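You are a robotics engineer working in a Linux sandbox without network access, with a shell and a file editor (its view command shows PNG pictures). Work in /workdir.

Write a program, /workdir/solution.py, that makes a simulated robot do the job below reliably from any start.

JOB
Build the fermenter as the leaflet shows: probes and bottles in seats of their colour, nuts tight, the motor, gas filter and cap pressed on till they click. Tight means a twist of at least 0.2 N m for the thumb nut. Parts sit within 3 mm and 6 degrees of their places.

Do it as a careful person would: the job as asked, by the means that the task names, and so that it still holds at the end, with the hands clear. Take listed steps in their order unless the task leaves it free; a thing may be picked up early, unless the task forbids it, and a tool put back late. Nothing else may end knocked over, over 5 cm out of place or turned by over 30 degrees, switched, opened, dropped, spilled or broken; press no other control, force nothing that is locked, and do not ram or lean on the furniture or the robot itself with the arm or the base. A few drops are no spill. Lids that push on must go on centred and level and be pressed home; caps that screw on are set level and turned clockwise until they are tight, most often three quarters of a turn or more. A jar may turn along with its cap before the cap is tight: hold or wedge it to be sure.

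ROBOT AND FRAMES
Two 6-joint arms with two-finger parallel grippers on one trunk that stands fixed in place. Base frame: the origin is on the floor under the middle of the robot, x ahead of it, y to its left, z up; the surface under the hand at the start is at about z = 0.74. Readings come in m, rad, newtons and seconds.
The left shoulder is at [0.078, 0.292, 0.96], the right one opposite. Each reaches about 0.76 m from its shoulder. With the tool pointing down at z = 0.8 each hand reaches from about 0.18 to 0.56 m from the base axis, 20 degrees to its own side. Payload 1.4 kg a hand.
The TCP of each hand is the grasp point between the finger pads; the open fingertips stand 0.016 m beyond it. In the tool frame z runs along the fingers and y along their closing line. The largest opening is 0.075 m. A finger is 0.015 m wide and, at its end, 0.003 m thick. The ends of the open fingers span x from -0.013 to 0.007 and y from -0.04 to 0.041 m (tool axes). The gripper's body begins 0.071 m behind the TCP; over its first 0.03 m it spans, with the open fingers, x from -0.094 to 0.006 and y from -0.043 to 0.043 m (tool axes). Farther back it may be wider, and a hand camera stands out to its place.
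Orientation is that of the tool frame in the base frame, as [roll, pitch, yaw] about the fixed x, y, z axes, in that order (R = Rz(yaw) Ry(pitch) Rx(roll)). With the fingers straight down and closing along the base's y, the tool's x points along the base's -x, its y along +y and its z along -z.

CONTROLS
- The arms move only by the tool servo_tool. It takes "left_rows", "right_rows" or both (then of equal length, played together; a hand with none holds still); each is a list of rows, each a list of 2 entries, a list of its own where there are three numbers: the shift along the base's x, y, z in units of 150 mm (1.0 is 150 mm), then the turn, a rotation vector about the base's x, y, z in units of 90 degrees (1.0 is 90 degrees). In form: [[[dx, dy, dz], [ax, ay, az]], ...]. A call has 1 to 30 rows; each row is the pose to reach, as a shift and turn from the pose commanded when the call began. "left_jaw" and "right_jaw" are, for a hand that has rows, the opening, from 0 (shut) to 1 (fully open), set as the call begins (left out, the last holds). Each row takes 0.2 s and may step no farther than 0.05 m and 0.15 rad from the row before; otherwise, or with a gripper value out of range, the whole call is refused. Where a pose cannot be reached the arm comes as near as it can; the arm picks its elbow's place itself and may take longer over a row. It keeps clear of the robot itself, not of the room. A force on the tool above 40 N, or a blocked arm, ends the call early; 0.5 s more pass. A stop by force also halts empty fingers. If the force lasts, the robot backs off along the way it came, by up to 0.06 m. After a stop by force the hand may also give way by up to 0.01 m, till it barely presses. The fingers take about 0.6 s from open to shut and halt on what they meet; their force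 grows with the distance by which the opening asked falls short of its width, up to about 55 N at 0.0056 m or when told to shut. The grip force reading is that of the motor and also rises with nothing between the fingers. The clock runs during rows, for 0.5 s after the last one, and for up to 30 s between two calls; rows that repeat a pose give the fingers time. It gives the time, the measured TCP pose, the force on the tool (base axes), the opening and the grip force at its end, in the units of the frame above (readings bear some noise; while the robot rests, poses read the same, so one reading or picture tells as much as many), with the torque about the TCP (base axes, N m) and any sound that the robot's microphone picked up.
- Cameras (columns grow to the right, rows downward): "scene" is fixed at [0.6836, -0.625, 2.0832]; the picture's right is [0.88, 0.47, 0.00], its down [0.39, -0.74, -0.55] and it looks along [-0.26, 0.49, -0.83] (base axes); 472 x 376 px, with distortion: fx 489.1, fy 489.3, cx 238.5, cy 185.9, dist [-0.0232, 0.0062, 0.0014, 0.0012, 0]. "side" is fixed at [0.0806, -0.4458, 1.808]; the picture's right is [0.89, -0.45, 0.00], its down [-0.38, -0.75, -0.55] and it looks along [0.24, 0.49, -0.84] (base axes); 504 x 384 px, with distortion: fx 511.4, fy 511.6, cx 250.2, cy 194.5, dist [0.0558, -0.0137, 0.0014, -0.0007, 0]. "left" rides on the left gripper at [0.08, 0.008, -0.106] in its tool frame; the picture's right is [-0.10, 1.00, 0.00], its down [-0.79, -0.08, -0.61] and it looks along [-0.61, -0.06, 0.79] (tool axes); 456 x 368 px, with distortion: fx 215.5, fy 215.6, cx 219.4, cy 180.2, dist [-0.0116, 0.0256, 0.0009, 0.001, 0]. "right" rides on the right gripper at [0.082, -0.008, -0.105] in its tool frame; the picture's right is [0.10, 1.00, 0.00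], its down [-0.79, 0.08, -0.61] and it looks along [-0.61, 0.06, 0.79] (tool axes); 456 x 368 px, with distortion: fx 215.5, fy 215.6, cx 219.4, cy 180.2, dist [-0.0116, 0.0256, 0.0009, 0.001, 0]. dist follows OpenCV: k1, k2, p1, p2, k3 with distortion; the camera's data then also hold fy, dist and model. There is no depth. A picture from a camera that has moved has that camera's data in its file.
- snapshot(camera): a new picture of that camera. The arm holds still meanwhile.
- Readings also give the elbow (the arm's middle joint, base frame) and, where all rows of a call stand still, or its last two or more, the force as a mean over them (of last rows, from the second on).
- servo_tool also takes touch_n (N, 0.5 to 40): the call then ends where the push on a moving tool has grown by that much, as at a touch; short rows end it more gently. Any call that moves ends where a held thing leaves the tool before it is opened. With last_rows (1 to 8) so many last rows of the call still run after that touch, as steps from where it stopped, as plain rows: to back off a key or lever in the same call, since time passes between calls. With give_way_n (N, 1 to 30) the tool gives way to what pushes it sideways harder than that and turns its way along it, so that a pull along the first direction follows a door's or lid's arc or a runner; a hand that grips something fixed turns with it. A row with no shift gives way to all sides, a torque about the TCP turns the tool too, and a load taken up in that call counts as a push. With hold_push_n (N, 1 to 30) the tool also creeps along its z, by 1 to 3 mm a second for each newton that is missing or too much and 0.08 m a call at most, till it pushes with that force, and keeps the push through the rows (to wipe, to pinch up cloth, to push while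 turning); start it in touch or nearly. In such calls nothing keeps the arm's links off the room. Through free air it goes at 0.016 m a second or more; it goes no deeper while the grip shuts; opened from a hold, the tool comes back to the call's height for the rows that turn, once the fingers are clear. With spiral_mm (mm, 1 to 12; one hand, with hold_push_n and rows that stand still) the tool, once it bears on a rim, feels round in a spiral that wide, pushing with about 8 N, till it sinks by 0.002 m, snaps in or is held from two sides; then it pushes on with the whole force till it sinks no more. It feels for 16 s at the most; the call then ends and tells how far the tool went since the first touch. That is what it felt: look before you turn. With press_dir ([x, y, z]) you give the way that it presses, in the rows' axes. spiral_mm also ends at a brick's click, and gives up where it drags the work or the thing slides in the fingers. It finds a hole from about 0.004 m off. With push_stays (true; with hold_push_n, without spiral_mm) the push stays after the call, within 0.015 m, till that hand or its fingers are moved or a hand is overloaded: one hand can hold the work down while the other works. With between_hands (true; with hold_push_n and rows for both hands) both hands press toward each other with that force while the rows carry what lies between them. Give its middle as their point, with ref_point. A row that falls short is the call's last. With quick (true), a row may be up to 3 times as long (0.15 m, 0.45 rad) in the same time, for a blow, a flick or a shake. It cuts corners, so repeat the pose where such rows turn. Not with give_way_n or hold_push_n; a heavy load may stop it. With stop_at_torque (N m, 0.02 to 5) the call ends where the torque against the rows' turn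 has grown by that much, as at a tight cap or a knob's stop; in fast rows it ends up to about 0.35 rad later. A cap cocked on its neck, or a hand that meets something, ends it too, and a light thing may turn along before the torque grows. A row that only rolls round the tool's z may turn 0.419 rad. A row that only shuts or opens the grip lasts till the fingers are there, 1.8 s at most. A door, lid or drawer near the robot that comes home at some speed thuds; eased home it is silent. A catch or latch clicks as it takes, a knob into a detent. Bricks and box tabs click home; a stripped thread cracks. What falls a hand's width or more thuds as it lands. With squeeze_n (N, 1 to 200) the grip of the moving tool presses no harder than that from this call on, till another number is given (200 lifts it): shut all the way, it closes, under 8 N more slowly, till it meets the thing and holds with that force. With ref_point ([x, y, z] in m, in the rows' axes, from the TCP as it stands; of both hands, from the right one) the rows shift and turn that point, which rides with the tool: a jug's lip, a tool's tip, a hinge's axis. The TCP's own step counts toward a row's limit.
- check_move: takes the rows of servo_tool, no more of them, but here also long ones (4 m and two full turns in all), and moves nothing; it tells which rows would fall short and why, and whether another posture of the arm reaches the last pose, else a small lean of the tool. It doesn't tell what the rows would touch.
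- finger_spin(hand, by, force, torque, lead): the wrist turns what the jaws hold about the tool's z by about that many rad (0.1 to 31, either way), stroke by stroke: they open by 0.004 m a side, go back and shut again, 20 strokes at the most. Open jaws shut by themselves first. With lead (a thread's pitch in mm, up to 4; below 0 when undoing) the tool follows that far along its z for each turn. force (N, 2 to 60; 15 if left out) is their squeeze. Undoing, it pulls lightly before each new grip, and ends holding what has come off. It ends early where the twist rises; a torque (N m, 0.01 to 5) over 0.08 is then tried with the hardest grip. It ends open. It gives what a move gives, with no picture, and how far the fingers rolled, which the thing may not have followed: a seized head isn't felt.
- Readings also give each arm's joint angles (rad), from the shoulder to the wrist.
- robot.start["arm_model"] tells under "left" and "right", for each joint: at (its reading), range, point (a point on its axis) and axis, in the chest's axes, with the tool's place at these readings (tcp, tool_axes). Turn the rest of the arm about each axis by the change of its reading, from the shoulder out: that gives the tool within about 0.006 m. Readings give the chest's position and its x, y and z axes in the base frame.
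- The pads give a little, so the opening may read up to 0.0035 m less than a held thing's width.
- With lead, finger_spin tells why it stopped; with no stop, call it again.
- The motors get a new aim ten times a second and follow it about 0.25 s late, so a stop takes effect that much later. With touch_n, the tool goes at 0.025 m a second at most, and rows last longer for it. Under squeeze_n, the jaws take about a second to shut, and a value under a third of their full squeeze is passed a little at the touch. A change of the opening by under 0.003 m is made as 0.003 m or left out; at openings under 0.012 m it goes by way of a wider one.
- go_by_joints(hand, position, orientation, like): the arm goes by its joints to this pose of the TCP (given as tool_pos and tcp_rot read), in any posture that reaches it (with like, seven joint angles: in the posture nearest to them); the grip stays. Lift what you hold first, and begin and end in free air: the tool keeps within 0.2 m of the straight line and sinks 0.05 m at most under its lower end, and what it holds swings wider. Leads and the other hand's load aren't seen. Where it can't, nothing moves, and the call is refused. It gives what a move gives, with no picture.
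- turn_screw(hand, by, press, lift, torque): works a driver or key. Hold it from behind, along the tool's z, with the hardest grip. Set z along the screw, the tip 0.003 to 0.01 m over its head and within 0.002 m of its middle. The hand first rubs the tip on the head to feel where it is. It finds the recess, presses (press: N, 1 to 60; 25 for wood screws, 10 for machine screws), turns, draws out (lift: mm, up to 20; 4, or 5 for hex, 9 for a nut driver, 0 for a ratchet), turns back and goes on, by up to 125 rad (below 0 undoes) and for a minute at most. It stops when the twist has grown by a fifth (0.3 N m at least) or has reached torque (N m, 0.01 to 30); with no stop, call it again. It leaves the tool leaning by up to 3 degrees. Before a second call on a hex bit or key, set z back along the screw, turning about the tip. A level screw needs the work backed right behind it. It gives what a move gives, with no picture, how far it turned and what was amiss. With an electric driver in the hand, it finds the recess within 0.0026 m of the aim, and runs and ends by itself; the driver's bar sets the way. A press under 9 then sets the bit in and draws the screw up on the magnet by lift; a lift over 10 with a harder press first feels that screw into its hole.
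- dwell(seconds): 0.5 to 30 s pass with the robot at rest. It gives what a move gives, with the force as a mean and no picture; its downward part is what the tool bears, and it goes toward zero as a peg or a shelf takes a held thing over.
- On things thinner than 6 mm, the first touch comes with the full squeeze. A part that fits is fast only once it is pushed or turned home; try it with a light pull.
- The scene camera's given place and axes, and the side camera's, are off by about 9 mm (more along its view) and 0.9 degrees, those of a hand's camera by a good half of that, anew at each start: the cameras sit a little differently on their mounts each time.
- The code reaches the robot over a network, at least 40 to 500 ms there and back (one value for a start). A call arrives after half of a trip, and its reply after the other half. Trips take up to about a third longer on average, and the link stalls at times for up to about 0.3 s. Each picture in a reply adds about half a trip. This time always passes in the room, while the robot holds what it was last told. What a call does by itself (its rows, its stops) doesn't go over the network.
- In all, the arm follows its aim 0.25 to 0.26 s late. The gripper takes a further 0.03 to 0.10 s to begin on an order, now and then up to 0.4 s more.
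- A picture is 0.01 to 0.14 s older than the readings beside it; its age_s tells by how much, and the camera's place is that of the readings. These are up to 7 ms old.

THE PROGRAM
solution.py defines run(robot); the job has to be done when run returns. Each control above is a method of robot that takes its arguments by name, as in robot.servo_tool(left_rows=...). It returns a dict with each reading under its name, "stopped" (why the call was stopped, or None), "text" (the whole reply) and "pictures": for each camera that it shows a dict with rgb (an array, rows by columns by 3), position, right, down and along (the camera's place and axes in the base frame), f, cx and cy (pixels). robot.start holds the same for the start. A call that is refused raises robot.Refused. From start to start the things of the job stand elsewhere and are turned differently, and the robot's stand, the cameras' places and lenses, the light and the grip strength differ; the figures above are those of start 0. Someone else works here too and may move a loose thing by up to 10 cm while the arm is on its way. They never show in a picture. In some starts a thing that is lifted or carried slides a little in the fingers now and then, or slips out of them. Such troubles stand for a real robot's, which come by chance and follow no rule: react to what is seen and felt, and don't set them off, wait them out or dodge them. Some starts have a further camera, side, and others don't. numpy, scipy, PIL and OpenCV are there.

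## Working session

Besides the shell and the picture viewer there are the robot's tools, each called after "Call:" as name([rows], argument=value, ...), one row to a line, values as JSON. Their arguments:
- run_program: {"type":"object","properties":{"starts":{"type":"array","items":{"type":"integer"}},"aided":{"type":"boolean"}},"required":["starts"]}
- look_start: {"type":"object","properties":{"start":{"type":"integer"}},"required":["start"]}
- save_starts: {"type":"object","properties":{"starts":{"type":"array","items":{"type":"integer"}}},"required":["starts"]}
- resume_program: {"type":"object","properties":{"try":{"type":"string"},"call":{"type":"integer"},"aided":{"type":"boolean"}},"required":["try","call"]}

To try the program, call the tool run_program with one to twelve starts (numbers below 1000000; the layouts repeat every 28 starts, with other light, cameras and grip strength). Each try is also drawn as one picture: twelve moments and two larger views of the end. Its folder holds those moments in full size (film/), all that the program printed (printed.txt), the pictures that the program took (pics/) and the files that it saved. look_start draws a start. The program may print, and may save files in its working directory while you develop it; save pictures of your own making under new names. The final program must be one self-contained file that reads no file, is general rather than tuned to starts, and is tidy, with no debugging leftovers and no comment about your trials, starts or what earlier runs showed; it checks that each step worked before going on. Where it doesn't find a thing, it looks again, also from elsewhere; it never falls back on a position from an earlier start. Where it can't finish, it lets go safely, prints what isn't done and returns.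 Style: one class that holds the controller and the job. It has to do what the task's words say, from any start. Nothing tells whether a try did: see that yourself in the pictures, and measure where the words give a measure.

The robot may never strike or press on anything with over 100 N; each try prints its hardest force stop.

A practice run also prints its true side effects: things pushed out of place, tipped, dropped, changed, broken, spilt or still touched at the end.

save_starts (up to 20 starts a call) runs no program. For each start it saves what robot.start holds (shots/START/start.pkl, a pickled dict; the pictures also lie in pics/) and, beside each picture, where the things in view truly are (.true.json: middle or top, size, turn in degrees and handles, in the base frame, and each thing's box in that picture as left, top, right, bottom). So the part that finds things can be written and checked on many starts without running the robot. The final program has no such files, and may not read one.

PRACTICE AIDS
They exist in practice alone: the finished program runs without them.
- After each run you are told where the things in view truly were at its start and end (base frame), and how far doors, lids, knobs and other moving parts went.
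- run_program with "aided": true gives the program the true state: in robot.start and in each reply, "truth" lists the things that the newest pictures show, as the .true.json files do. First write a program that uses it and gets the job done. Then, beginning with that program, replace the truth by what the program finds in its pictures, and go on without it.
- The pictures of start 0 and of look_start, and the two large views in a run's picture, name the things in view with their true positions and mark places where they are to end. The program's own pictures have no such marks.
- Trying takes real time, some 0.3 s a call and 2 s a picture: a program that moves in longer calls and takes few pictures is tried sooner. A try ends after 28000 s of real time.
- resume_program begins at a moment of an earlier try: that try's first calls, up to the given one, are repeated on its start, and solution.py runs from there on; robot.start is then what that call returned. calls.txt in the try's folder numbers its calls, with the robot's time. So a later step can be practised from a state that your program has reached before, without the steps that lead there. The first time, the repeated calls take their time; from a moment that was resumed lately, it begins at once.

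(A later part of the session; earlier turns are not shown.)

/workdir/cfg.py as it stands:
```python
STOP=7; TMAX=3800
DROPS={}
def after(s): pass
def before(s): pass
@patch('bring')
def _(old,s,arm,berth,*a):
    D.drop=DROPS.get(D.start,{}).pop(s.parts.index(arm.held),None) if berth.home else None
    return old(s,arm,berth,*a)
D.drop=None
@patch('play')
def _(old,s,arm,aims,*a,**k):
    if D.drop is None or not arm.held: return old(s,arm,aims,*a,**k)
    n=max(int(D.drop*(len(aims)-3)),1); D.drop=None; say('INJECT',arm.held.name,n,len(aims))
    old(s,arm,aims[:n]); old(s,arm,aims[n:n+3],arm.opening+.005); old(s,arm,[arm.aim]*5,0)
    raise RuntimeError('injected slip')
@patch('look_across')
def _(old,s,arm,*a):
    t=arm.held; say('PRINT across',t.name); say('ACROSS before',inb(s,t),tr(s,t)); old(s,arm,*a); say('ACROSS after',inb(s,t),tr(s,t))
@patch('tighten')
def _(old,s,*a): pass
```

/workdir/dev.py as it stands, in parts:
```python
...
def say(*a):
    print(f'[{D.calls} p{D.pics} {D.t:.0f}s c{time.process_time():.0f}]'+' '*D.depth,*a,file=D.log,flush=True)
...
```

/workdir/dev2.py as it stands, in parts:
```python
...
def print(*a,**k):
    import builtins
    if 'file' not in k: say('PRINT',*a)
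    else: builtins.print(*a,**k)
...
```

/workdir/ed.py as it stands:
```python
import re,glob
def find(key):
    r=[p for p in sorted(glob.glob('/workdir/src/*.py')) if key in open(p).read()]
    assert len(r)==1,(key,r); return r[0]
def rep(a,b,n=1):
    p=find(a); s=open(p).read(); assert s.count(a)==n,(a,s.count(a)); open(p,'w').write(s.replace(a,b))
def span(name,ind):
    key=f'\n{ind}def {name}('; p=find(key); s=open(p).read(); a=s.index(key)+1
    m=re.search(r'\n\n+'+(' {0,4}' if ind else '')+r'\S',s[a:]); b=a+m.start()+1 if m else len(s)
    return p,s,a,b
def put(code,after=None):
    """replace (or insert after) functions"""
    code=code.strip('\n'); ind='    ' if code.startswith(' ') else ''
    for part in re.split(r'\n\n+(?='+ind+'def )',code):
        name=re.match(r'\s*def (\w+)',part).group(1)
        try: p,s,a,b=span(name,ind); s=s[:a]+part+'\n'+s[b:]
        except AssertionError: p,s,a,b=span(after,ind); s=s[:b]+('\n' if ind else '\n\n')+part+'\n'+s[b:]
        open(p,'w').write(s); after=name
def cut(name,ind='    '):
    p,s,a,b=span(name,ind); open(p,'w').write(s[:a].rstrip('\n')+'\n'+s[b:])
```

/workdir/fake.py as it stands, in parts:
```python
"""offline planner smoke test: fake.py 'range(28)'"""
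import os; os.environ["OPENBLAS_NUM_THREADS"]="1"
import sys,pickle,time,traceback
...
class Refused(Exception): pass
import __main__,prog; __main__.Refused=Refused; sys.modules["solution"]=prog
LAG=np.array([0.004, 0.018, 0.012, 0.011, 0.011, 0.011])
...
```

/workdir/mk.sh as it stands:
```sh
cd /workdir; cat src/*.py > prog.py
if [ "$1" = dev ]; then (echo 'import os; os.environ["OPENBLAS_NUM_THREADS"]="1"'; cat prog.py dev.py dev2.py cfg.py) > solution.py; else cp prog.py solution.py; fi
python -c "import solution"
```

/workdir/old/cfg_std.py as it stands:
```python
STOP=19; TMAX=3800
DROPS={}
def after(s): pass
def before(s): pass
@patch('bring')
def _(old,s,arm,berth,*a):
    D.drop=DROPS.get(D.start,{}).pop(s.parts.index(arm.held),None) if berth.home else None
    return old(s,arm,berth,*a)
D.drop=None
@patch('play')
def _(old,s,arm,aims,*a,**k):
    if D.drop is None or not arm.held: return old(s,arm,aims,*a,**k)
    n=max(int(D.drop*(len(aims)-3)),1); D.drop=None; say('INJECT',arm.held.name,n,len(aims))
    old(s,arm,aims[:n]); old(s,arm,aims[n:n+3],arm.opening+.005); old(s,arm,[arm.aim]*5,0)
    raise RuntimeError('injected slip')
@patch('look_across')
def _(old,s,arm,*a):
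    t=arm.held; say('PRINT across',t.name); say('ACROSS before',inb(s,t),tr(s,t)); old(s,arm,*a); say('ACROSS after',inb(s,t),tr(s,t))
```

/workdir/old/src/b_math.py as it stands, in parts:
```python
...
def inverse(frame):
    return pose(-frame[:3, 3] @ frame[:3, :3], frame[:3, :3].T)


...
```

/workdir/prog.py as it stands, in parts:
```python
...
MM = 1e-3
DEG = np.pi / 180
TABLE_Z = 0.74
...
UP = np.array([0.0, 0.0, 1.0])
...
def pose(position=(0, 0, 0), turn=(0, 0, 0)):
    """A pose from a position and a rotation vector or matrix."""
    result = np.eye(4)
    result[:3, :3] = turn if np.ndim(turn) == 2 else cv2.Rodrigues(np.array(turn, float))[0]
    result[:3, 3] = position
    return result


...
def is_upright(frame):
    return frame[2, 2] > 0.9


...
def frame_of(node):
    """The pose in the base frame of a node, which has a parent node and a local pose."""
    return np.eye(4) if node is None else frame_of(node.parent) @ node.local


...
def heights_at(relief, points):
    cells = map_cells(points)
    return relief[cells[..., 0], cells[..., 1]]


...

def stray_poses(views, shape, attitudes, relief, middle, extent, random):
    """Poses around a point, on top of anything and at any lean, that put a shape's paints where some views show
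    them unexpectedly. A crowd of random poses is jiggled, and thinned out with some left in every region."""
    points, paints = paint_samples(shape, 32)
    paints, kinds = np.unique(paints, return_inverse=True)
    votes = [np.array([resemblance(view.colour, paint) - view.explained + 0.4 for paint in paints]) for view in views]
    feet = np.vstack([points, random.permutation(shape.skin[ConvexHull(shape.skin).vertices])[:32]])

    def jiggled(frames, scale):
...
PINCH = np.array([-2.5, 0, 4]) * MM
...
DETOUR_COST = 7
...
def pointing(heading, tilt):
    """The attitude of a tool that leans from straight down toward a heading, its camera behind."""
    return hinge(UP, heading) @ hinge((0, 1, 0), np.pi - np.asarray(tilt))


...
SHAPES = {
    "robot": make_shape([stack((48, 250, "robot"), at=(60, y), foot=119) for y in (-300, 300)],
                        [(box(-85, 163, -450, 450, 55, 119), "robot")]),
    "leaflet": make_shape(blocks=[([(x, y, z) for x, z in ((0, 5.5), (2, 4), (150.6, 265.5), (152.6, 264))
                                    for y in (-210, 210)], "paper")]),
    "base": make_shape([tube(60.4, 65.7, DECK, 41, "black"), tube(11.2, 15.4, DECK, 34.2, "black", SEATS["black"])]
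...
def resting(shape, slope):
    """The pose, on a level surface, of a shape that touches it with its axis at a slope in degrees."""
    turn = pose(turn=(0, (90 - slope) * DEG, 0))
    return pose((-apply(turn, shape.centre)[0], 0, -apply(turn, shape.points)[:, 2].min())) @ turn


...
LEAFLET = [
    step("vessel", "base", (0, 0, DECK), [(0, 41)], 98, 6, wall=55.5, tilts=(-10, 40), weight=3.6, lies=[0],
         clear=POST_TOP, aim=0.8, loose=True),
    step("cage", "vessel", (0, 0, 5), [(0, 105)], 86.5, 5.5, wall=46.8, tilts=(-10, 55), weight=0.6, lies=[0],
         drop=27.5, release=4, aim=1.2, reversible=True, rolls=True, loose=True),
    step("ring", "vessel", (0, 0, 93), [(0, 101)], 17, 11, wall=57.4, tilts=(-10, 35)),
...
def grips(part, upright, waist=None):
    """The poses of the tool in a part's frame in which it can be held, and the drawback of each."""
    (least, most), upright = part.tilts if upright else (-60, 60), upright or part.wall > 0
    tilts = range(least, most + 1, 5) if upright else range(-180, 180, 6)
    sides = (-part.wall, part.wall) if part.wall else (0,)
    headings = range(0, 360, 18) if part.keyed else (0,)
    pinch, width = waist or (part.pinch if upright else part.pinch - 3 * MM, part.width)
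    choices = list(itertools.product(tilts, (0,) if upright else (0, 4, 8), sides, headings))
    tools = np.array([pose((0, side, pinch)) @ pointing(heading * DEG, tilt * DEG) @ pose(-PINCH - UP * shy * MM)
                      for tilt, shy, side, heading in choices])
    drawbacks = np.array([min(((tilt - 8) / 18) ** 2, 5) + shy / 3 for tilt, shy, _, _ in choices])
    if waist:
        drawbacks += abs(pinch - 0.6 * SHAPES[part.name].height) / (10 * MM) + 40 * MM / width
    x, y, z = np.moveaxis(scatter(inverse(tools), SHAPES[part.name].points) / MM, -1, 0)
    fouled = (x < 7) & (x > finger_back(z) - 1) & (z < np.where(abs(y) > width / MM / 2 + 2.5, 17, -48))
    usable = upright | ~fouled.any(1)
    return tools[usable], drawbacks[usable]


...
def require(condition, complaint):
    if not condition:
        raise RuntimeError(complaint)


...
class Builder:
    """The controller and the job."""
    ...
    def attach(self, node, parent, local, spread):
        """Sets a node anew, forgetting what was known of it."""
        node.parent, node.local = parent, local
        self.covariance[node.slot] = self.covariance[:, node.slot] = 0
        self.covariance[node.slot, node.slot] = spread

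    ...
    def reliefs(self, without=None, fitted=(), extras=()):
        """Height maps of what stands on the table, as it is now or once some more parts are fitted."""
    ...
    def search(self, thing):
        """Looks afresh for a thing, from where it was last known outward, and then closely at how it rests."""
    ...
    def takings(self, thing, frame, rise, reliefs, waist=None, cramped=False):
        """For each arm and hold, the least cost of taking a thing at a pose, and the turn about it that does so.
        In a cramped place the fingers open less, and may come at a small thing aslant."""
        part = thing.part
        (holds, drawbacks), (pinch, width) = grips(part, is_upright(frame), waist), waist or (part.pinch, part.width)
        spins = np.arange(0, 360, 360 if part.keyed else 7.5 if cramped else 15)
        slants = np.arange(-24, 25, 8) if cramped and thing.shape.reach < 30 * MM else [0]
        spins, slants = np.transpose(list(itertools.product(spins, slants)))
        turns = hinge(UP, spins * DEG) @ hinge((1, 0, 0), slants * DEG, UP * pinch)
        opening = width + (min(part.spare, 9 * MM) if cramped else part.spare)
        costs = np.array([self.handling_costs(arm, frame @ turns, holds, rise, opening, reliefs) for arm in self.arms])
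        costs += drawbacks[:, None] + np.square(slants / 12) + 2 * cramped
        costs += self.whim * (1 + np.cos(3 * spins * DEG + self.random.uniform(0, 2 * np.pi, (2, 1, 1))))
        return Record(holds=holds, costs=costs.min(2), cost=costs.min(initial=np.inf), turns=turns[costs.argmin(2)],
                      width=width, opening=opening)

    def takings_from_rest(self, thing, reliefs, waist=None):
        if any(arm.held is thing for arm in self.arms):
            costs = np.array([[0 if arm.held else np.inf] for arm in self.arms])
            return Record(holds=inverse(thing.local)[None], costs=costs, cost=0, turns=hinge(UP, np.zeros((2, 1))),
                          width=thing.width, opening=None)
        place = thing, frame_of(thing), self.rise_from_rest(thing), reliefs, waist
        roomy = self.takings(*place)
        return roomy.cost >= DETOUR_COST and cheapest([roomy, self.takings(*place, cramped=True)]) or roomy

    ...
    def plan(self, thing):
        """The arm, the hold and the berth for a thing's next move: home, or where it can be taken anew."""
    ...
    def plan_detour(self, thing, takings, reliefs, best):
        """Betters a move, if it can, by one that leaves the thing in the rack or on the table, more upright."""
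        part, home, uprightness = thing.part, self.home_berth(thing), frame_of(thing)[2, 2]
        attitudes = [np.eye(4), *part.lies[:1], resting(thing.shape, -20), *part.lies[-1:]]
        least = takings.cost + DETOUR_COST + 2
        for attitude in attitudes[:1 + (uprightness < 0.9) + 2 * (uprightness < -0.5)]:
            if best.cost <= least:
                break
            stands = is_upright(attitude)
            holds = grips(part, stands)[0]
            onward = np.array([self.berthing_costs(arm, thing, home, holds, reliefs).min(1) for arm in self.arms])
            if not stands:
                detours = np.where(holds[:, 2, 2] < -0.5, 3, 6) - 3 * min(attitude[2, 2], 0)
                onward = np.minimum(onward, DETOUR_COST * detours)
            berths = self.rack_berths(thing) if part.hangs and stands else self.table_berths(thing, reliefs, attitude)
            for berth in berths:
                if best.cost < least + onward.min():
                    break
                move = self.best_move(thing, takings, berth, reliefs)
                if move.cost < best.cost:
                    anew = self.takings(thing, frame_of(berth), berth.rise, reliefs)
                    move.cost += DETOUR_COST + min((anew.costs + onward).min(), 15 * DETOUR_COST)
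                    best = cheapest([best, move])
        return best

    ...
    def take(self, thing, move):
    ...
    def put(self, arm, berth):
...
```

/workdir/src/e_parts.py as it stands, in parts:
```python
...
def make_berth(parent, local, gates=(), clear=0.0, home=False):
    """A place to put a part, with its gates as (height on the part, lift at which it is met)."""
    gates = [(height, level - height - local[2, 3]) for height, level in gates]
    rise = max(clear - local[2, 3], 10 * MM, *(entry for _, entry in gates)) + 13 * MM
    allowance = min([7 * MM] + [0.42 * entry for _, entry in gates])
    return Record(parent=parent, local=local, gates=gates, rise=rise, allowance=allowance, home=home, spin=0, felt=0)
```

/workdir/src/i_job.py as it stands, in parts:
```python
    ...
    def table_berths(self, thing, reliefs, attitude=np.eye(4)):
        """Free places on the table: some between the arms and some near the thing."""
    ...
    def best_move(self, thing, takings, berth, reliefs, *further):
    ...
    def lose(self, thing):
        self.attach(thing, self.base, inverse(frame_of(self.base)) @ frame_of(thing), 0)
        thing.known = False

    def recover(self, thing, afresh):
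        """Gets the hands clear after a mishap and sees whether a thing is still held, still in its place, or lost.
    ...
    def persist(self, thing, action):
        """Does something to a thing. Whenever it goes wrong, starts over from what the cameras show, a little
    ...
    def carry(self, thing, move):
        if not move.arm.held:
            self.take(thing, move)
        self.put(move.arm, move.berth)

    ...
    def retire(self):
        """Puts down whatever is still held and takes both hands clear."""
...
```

```bash
cd /workdir && for r in 022_start17 026_start109 030_start148 024_start62 042_start136; do echo "== $r"; grep -E "PRINT (nut|Stop|GAVE)|FOUND nut|RECOVERED" runs/$r/log.txt | cut -c1-170 | awk '!s[substr($0,index($0,"]"))]++' | head -7; done; sed -n 1,100p src/e_parts.py | grep -n "PINCH =\|SPINS =\|^def \|^TRIALS" ; sed -n '/^def make_berth/,/^def /p;/^def resting/,/^def /p;/^def lifted/,/^def /p;/^def pointing/,/^def /p;/^def waists/,/^def /p' src/*.py | grep -v '^$'; ls *.py | tr '\n' ' '
```

```text
== 022_start17
[145 p48 370s c71] RECOVERED False TRUE [ 15.2 426.7  15. ] z [ 0. 30.] tilt 0 yaw 156.0 est [-33.7 447.6  15.1]
[186 p58 450s c76] PRINT nut: stopped in row 8 (right hand): the held thing left the tool; the commanded pose is now the measured one
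[190 p59 455s c76] RECOVERED False TRUE [  32.2 -440.4    9. ] z [ 0. 19.] tilt 180 yaw 42.0 est [  62.3 -313.3  212.4]
[198 p63 479s c80] FOUND nut axis [-78.2 -32.1  53.4] TRUE [  32.2 -440.4    9. ] z [ 0. 19.] tilt 180 yaw 42.0 est [  32.9 -439.3   11.5]
[200 p64 487s c82] PRINT nut: it is not where it was
[203 p65 492s c83] RECOVERED True TRUE [  32.2 -440.4    9. ] z [ 0. 19.] tilt 180 yaw 42.0 est [  30.5 -442.2   11.5]
[208 p67 501s c85] RECOVERED True TRUE [  32.2 -440.4    9. ] z [ 0. 19.] tilt 180 yaw 42.0 est [  30.8 -442.2   11.2]
== 026_start109
[224 p46 457s c50] PRINT nut: stopped in row 5 (right hand): the held thing left the tool; the commanded pose is now the measured one
[228 p47 461s c50] RECOVERED False TRUE [ 78.3  -0.3 144. ] z [135. 154.] tilt 0 yaw -57.0 est [  -6.6 -331.1  174.4]
[298 p77 696s c134] PRINT nut: it is nowhere to be seen
[375 p109 979s c235] PRINT GAVE UP nut
[390 p111 1012s c236] PRINT nut: injected slip
[393 p112 1016s c237] RECOVERED False TRUE [ 78.3  -0.3 144. ] z [135. 154.] tilt 0 yaw -57.0 est [-127.1  -35.9  190.3]
[623 p188 1679s c461] RECOVERED True TRUE [  98.2 -293.4  184. ] z [111. 257.] tilt 2 yaw -86.0 est [  95.9 -294.4  185.6]
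== 030_start148
[53 p19 174s c42] PRINT nut: stopped in row 6 (left hand): the held thing left the tool; the commanded pose is now the measured one
[57 p20 179s c42] RECOVERED False TRUE [  16.2 -230.3    9. ] z [ 0. 19.] tilt 0 yaw 47.0 est [-125.2   21.6  189.7]
[126 p50 450s c146] PRINT nut: it is nowhere to be seen
[555 p236 2082s c742] PRINT Stopped: gave up on the nut
== 024_start62
[201 p38 422s c49] RECOVERED True TRUE [ -0.7  -0.3 126. ] z [106. 146.] tilt 8 yaw 155.0 est [ -0.7  -0.1 125.9]
[248 p48 517s c55] PRINT nut: it is not where it was
[251 p49 522s c56] RECOVERED False TRUE [-145.8 -173.3    9. ] z [ 0. 19.] tilt 0 yaw 67.0 est [ -64.9 -189.8    9.5]
[266 p54 590s c86] FOUND nut axis [  0.   0. 100.] TRUE [-145.8 -173.3    9. ] z [ 0. 19.] tilt 0 yaw 67.0 est [-146.3 -173.2    9.5]
[393 p72 948s c95] PRINT nut: injected slip
[396 p73 953s c95] RECOVERED False TRUE [ 78.2  -0.3 145. ] z [136. 155.] tilt 0 yaw -107.0 est [-25.4 -76.4 169.8]
[463 p103 1241s c222] PRINT nut: it is nowhere to be seen
== 042_start136
[381 p68 834s c112] PRINT nut: the hand met something
[384 p69 838s c112] RECOVERED True TRUE [ 221.2 -312.4    9. ] z [ 0. 19.] tilt 0 yaw 141.0 est [ 222.4 -313.3    9.8]
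[399 p71 859s c114] PRINT nut: stopped in row 6 (right hand): the held thing left the tool; the commanded pose is now the measured one
[403 p72 864s c114] RECOVERED False TRUE [ 283.2 -293.4   14. ] z [-6. 34.] tilt 90 yaw -141.0 est [ 224.6 -313.4   43.6]
[414 p76 906s c137] FOUND nut axis [ 62.  -78.4   2.3] TRUE [ 283.2 -293.4   14. ] z [-6. 34.] tilt 90 yaw -141.0 est [ 284.6 -293.2   13.2]
[414 p76 906s c141] PRINT nut: no arm can bring it to its place
[417 p77 925s c141] RECOVERED True TRUE [ 283.2 -293.4   14. ] z [-6. 34.] tilt 90 yaw -141.0 est [ 284.2 -292.7   13.2]
6:PINCH = np.array([-2.5, 0, 4]) * MM
14:SPINS = np.arange(0, 360, 15) * DEG
15:TRIALS = np.array([polar(0.55 * np.sqrt(k), 137.5 * k) for k in (0, 0, 1, 0, *range(11))]) * MM
25:def pointing(heading, tilt):
30:def lifted(tools, height):
39:def aside_and_above(tool, goal):
45:def finger_shape(opening):
53:def palm_shape(opening):
59:def finger_back(z):
64:def hand_points(opening, camera):
79:def sleeve(start, end, radius):
85:def scatter(frames, points):
90:def crowding(reliefs, spots, shares=1.0):
def pointing(heading, tilt):
    """The attitude of a tool that leans from straight down toward a heading, its camera behind."""
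    return hinge(UP, heading) @ hinge((0, 1, 0), np.pi - np.asarray(tilt))
def lifted(tools, height):
def lifted(tools, height):
    """Tool poses higher up, in the plane of the fingers; close to the trunk, which overhangs the table, also
    farther out."""
    tools = raised(tools, height)
    tools[..., :2, 3] -= height * tools[..., 2:3, 1] * tools[..., :2, 1]
    tools[..., 0, 3] += np.clip(0.195 - tools[..., 0, 3], 0, 0.6 * height)
    return tools
def aside_and_above(tool, goal):
def resting(shape, slope):
    """The pose, on a level surface, of a shape that touches it with its axis at a slope in degrees."""
    turn = pose(turn=(0, (90 - slope) * DEG, 0))
    return pose((-apply(turn, shape.centre)[0], 0, -apply(turn, shape.points)[:, 2].min())) @ turn
def step(name, parent, seat, gates, pinch, width, wall=0, tilts=(-20, 50), weight=0.2, lies=(), hangs=0,
def waists(shape):
    """Further places at which a turned shape can be held once it has fallen, as (height, width)."""
    r0, z0, r1, z1 = shape.bands[:, 2:6].T
    for height in np.arange(7 * MM, shape.height - 3 * MM, max(shape.height / 10, 6 * MM)):
        yield height, 2 * np.maximum(r0, r1)[abs(z0 + z1 - 2 * height) < abs(z1 - z0) + 12 * MM].max()
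def make_berth(parent, local, gates=(), clear=0.0, home=False):
def make_berth(parent, local, gates=(), clear=0.0, home=False):
    """A place to put a part, with its gates as (height on the part, lift at which it is met)."""
    gates = [(height, level - height - local[2, 3]) for height, level in gates]
    rise = max(clear - local[2, 3], 10 * MM, *(entry for _, entry in gates)) + 13 * MM
    allowance = min([7 * MM] + [0.42 * entry for _, entry in gates])
    return Record(parent=parent, local=local, gates=gates, rise=rise, allowance=allowance, home=home, spin=0, felt=0)
def require(condition, complaint):
an2.py an3.py an4.py armfit.py b2.py bundle.py cfg.py cg.py cg2.py cg3.py cj.py cl.py coarse.py cr.py dev.py dev2.py dp.py e1.py e2.py e3.py e4.py e5.py e6.py e7.py e8.py ed.py endf.py endm.py endt.py ex1.py ex2.py ex3.py ex4.py ex5.py ex_base.py fake.py falls.py fin.py fitfinger.py fl.py geo.py hm.py hm2.py hm3.py ih.py jf.py jm.py kfit.py kin.py lay.py leaf.py lg.py mv.py off.py ov.py p1.py p2.py p3.py p4.py p5.py prog.py ps.py pv.py rc.py see.py sg.py sheet.py sl.py sm.py solution.py st.py st2.py su.py sy.py t.py t1.py t10.py t11.py t12.py t2.py t3.py t4.py t5.py t6.py t7.py t8.py t9.py tab.py tab2.py tl.py tools.py ts.py vs.py 
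```

```bash
cd /workdir && python - <<'EOF'
import cv2,numpy as np
ims=[cv2.imread(f'runs/{r}/film.png')[600:1000,60:580] for r in ('026_start109','030_start148','024_start62')]
cv2.imwrite('v/a.png',np.hstack(ims))
EOF
cat st.py | head -30 | cut -c1-220; sed -n 39,78p src/e_parts.py
```

```text
import re,glob,collections,sys,numpy as np
R=collections.defaultdict(list)
for f in sorted(sum((glob.glob(f'/workdir/runs/{r}_*/log.txt') for r in sys.argv[1:]),[])):
    L=open(f).read().split('\n'); name=''; cur=[]
    for i,l in enumerate(L):
        if ' plan ' in l: name=l.split(' plan ')[1].split()[0]+('' if 'home' in l else '*'); cur=[]
        m=re.search(r' dip in berth \[(.*?)\].*gates \[(.*?)\] want (\S+)',l)
        if m and 'steer' in L[i-1]:
            p=np.fromstring(m[1],sep=' '); g=np.fromstring(m[2],sep=' ')
            if len(g): cur.append(p[2]-g[abs(g-p[2]).argmin()])
        if ('LET GO' in l or 'PRINT' in l) and len(cur)>1+name.startswith('stir'):
            R[name].append(f"{f.split('/')[-2][1:].replace('_start','/')}:{len(cur)}x{np.median(cur[:-1]):.1f}"); cur=[]
for k,v in R.items(): print(k,*v)
def aside_and_above(tool, goal):
    """How far the fingers are beside their way down to a goal (x, y), and how far above it."""
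    excess = apply(tool - goal, PINCH)[2]
    return np.r_[apply(tool - lifted(goal, max(excess, 0)), PINCH)[:2], excess]


def finger_shape(opening):
    tip = [(6, 0, 14.7), (6, 2.5, 14.7), (-3.3, 0, 16), (-3.3, 2, 16)]
    middle = [(6, 0, -12), (6, 7.3, -12), (-11.2, 0, 9.9), (-11.2, 2.5, 9.9)]
    root = [(6, 0, -50.6), (6, 23.4, -50.6), (-58.8, 0, -60), (-58.8, 22, -60), (6, 0, -60), (6, 23, -60)]
    return make_shape(blocks=[(np.add(corners, (0, opening / MM / 2, 0)) * (1, side, 1), "robot")
                              for corners in (tip + middle, middle + root) for side in (-1, 1)])


def palm_shape(opening):
    inner, outer = opening / MM / 2 - 1, opening / MM / 2 + 25
    return make_shape(blocks=[(box(-94, 7, -48, 48, -100, -52), "void"), (box(-30, 7, inner, outer, -62, -44), "void"),
                              (box(-30, 7, -outer, -inner, -62, -44), "void")])


def finger_back(z):
    """Where the back of a finger is, in mm along the tool's x, at so many mm along its z."""
    return np.interp(z, (-44, -38, -25, -12, 0, 10, 16), (-94, -68, -43, -29, -18, -11, -3))


def hand_points(opening, camera):
    """Points on the fingers, palm, wrist and camera, each with the share of a margin that it
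    should keep above what lies under it."""
    points = []
    for z in (16, 13, 10, 5, 0, -6, -12, -18, -25, -31, -38, -44, -56):
        back, thickness = finger_back(z), np.interp(z, (-50, -12, 16), (23.5, 7.3, 2.3))
        xs = np.linspace(back, 6 if z < 16 else 2, int((6 - back) / 9) + 2)
        points += [(x, side * (opening / MM / 2 + y), z) for x in xs for y in (0, thickness) for side in (-1, 1)]
    points += itertools.product((-94, -60, -27, 6), (-46, -23, 0, 23, 46), (-54, -85))
    points += [(*np.add(polar(40, a), (-44, 0)), z) for a in range(0, 360, 45) for z in range(-120, -281, -32)]
    points += [(x, camera[1, 3] / MM * x / 80, -114) for x in range(10, 75, 8)]
    points = np.vstack([np.array(points) * MM, apply(camera, CAMERA_BODY)])
    return points, np.clip((5 * MM - points[:, 2]) / (50 * MM), 0, 1)
```

View /workdir/v/a.png

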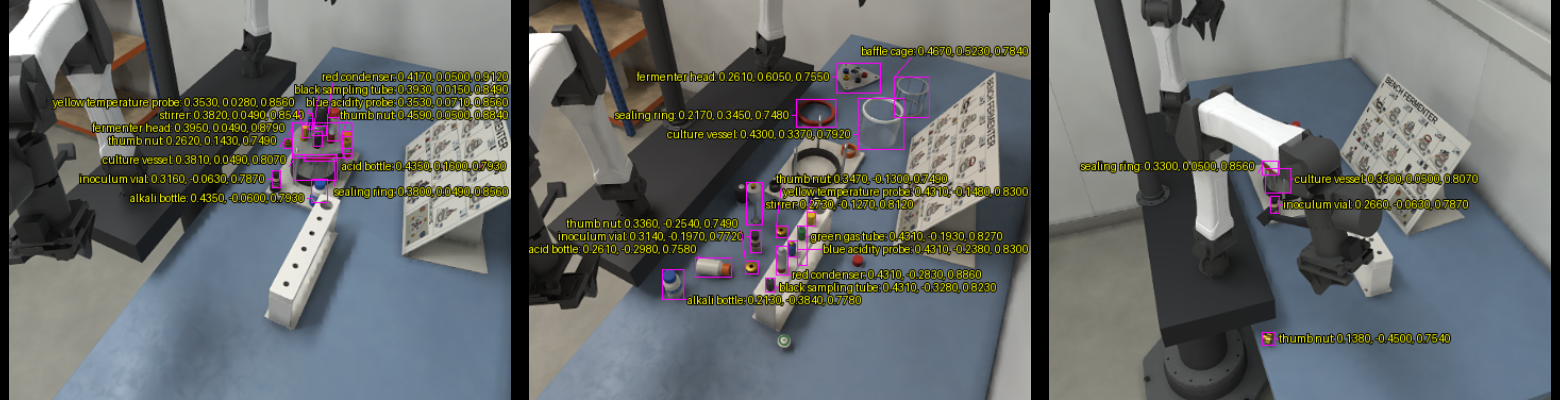

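```bash
cd /workdir && nproc && cat > cov.py <<'EOF'
"""cov.py: can the planner take a fallen part? over the table, for each resting attitude"""
import os; os.environ["OPENBLAS_NUM_THREADS"]="1"
import sys,pickle,numpy as np,multiprocessing as mp,time
import prog as P
from prog import *
cv2.setNumThreads(1)
class U(pickle.Unpickler):
    def find_class(s,m,n):
        if n=='Refused': return RuntimeError
        return getattr(P,n) if 'solution' in m or m=='__main__' else super().find_class(m,n)
def load(f):
    s=Builder.__new__(Builder); s.__dict__.update(U(open(f,'rb')).load()[0])
    for t,p in zip(s.parts,LEAFLET): t.part=p
    for t in s.things: t.shape=SHAPES[t.name]
    return s
I=int(sys.argv[2]); s=load(f'runs/{sys.argv[1].replace("/","_start")}/state{I}.pkl'); t=s.parts[I]
XS=[.16,.18,.2,.23,.66,.69,.72,.75,.78]; YS=[-.6,-.45,-.25,-.1,.3,.55]; HS=[10,55,100,145]
def job(a):
    k,x,y,h=a; F=pose((x,y,TABLE_Z),UP*h*DEG)@([np.eye(4)]+t.part.lies)[k]
    s.attach(t,s.base,inverse(frame_of(s.base))@F,0); t.known=True
    return bool(np.isfinite(s.plan(t).cost))
if __name__=='__main__':
    t0=time.time(); A=[np.eye(4)]+t.part.lies
    J=[(k,x,y,h) for k in range(len(A)) for x in XS for y in YS for h in (HS if abs(A[k][2,2])<.9 else HS[:1])]
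    with mp.Pool() as p: R=dict(zip(J,p.map(job,J,4)))
    print('attitudes',[round(a[2,2],2) for a in A],'y',YS)
    for x in XS: print(x,' | '.join(' '.join(str(round(4*np.mean([R[j] for j in J if j[:3]==(k,x,y)]))) for y in YS) for k in range(len(A))))
    print(time.time()-t0)
EOF
timeout 560 python cov.py 042/136 6
```

```text
2
```

```bash
cd /workdir && pgrep -fa "cov.py" | grep -v pgrep | cut -c1-80; cp prog.py old/prog_before_endwise.py; python - <<'EOF'
from ed import *
rep('''    pinch, width = waist or (part.pinch if upright else part.pinch - 3 * MM, part.width)
''','''    pinch, width, endwise = waist or (part.pinch if upright else part.pinch - 3 * MM, part.width, False)
''')
rep('''    tools = np.array([pose((0, side, pinch)) @ pointing(heading * DEG, tilt * DEG) @ pose(-PINCH - UP * shy * MM)
                      for tilt, shy, side, heading in choices])
''','''    tools = np.array([pose((0, side, pinch), (endwise * np.pi / 2, 0, 0)) @ pointing(heading * DEG, tilt * DEG)
                      @ pose(-PINCH - UP * shy * MM) for tilt, shy, side, heading in choices])
''')
put('''
def waists(shape):
    """Further ways to hold a turned shape once it has fallen, as (height, width, whether from end to end)."""
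    r0, z0, r1, z1 = shape.bands[:, 2:6].T
    for height in np.arange(7 * MM, shape.height - 3 * MM, max(shape.height / 10, 6 * MM)):
        yield height, 2 * np.maximum(r0, r1)[abs(z0 + z1 - 2 * height) < abs(z1 - z0) + 12 * MM].max(), False
    if shape.height < 2 * r0.max():
        yield shape.height / 2, shape.height, True
''')
rep('''        (holds, drawbacks), (pinch, width) = grips(part, is_upright(frame), waist), waist or (part.pinch, part.width)
''','''        holds, drawbacks = grips(part, is_upright(frame), waist)
        pinch, width, endwise = waist or (part.pinch, part.width, False)
''')
rep('''                      width=width, opening=opening)

    def takings_from_rest''','''                      width=width, opening=opening, endwise=endwise)

    def takings_from_rest''')
rep('''width=thing.width, opening=None)''','''width=thing.width, opening=None, endwise=abs(thing.local[1, 2]) > 0.7)''')
rep('''        least = takings.cost + DETOUR_COST + 2
        for attitude in attitudes[:1 + (uprightness < 0.9) + 2 * (uprightness < -0.5)]:
''','''        attitudes = attitudes[:1 + (uprightness < 0.9) + 2 * (uprightness < -0.5)]
        least = takings.cost + DETOUR_COST + 2
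        for attitude in [resting(thing.shape, 15)] if takings.endwise else attitudes:
''')
EOF
./mk.sh dev; python -c "
from prog import *
print({n:(round(SHAPES[n].height*1e3,1),round(SHAPES[n].reach*1e3),[tuple(np.round(np.array(w)*1e3)) for w in waists(SHAPES[n])]) for n in ('nut','cap','filter')})" | sed 's/np.float64//g'
sed -i 's/^XS=.*/XS=eval(sys.argv[3]); YS=eval(sys.argv[4]); HS=[10,55,100,145]/' cov.py
timeout 500 python cov.py 042/136 6 "[.18,.68,.715,.75]" "[-.243]"
```

```text
{'nut': ((19.0), 16, [((7.0), (26.0), (0.0)), ((13.0), (26.0), (0.0)), ((10.0), (19.0), (1000.0))]), 'cap': ((17.2), 15, [((7.0), (24.0), (0.0)), ((13.0), (24.0), (0.0)), ((9.0), (17.0), (1000.0))]), 'filter': ((35.0), 19, [((7.0), (16.0), (0.0)), ((13.0), (26.0), (0.0)), ((19.0), (26.0), (0.0)), ((25.0), (26.0), (0.0)), ((31.0), (4.0), (0.0))])}
attitudes [np.float64(1.0), np.float64(0.57), np.float64(0.0), np.float64(-1.0)] y [-0.243]
0.18 0 | 4 | 2 | 4
0.68 4 | 4 | 4 | 4
0.715 4 | 4 | 2 | 4
0.75 4 | 4 | 3 | 0
148.57030129432678
```

```bash
cd /workdir && cat > cov2.py <<'EOF'
import sys; sys.argv[3:3]=[]
from cov import *
def job2(a):
    x,y,h=a; F=pose((x,y,TABLE_Z),UP*h*DEG)@t.part.lies[int(sys.argv[5])]
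    s.attach(t,s.base,inverse(frame_of(s.base))@F,0); t.known=True; R=s.reliefs(t)
    c=[s.takings_from_rest(t,R,w).cost for w in (None,list(waists(t.shape))[-1])]
    m=s.plan(t) if c[0]>14 else None
    return f'{h}:{c[0]:.0f}/{c[1]:.0f}'+(f'>{m.cost:.0f}w{m.width*1e3:.0f}' if m else '')
for x in XS:
  for y in YS:
    with mp.Pool() as p: print(x,y,*p.map(job2,[(x,y,h) for h in range(8,180,15)]),flush=True)
EOF
time timeout 500 python cov2.py 042/136 6 "[.18,.715,.75]" "[-.243]" 1
```

```text
0.18 -0.243 8:18/inf>20w27 23:21/inf>22w27 38:28/inf>31w27 53:inf/inf>infw27 68:inf/inf>infw27 83:inf/28>44w19 98:inf/20>37w19 113:inf/27>45w19 128:inf/40>59w19 143:inf/37>58w19 158:40/inf>52w27 173:39/inf>infw27
0.715 -0.243 8:13/inf 23:10/13 38:9/10 53:11/15 68:15/18>infw27 83:17/inf>infw27 98:17/18>21w27 113:13/14 128:13/10 143:14/9>15w27 158:18/12>20w27 173:inf/23>39w19
0.75 -0.243 8:14/inf>infw27 23:13/inf 38:13/17 53:18/13>32w19 68:inf/12>32w19 83:inf/10>30w19 98:inf/9>29w19 113:inf/10>27w19 128:16/11>20w27 143:14/15>16w27 158:11/58 173:11/inf
real	3m30.780s
user	5m46.205s
sys	0m8.411s
```

```bash
cd /workdir && python - <<'EOF'
from ed import *
rep('''        holds, drawbacks = grips(part, is_upright(frame), waist)
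        pinch, width, endwise = waist or (part.pinch, part.width, False)
''','''        holds, drawbacks = grips(part, is_upright(frame), waist)
        pinch, width = waist[:2] if waist else (part.pinch, part.width)
''')
rep(", opening=opening, endwise=endwise)",", opening=opening)")
rep(", endwise=abs(thing.local[1, 2]) > 0.7)",")")
rep('''        attitudes = [np.eye(4), *part.lies[:1], resting(thing.shape, -20), *part.lies[-1:]]
        attitudes = attitudes[:1 + (uprightness < 0.9) + 2 * (uprightness < -0.5)]
        least = takings.cost + DETOUR_COST + 2
        for attitude in [resting(thing.shape, 15)] if takings.endwise else attitudes:
''','''        attitudes = [np.eye(4)] + [lie for lie in part.lies if lie[2, 2] > -0.5 and uprightness < 0.9]
        if uprightness < -0.5:
            attitudes = [*attitudes[:2], resting(thing.shape, -20), *part.lies[-1:]]
        least = takings.cost + DETOUR_COST + 2
        for attitude in attitudes:
''')
rep("3, 6) - 3 * min(attitude[2, 2], 0)","3, 6) + 3 * (attitudes[1] - attitude)[2, 2]")
rep('''leaves the thing in the rack or on the table, more upright."""''','''leaves the thing in the rack or on the table, easier to take."""''')
EOF
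./mk.sh dev; sed -i 's/range(8,180,15)/eval(sys.argv[6])/' cov2.py; time timeout 500 python cov2.py 042/136 6 "[.18,.715,.75]" "[-.243]" 1 "[8,68,83,173]"; ls old/ | grep cfg; sed -n '/^def plan_detour/,+3p' prog.py
```

```text
0.18 -0.243 8:18/inf>20w27 68:inf/inf>infw27 83:inf/28>47w19 173:39/inf>42w26
0.715 -0.243 8:13/inf 68:15/18>31w26 83:17/inf>34w26 173:inf/23>47w19
0.75 -0.243 8:14/inf>36w26 68:inf/12>38w19 83:inf/10>31w19 173:11/inf
cfg_base.py
cfg_drops.py
cfg_std.py
real	1m42.216s
user	2m37.489s
sys	0m3.658s
```

```bash
cd /workdir && cp old/cfg_std.py cfg.py && cat >> cfg.py <<'EOF'
def stage(s,t,berths,ws):
    R=s.reliefs(t); ms=[]
    for w in ws:
        k=s.takings_from_rest(t,R,w); ms+=[s.best_move(t,k,b,R) for b in berths]
    ms=[m for m in ms if m.cost<45]; require(ms,'no staging'); m=min(ms[:4],key=lambda m:m.cost)
    s.carry(t,m); s.search(t)
def before(s):
    for n,t in enumerate(s.parts[4:6]):
        try:
            say('==== STAGING',n)
            stage(s,t,s.table_berths(t,s.reliefs(t),t.part.lies[0]),[None])
            stage(s,t,s.table_berths(t,s.reliefs(t),t.part.lies[1]),[None])
            R=s.reliefs(t); P=s.random.uniform((.69,-.45,0),(.745,-.15,6.28),(80,3))
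            far=[make_berth(s.base,inverse(frame_of(s.base))@pose((x,y,frame_of(s.base)[2,3]),UP*h)@t.part.lies[1]) for x,y,h in P if heights_at(R[...,-1],np.array([x,y,0]))<TABLE_Z+MM][:40]
            for b in far: b.local[2,3]=t.part.lies[1][2,3]
            stage(s,t,far,[None if n else list(waists(t.shape))[-1]])
        except RuntimeError as e:
            say('PRINT staging',e); s.recover(t,True)
        say('==== STEP 4 nut'); s.lose(t)
        try: s.persist(t,s.bring_home)
        except RuntimeError as e: say('PRINT GAVE UP'); s.retire()
    say('==== DONE'); return True
EOF
cp cfg.py old/cfg_rim.py; ./mk.sh dev
```

```text
(no output)
```

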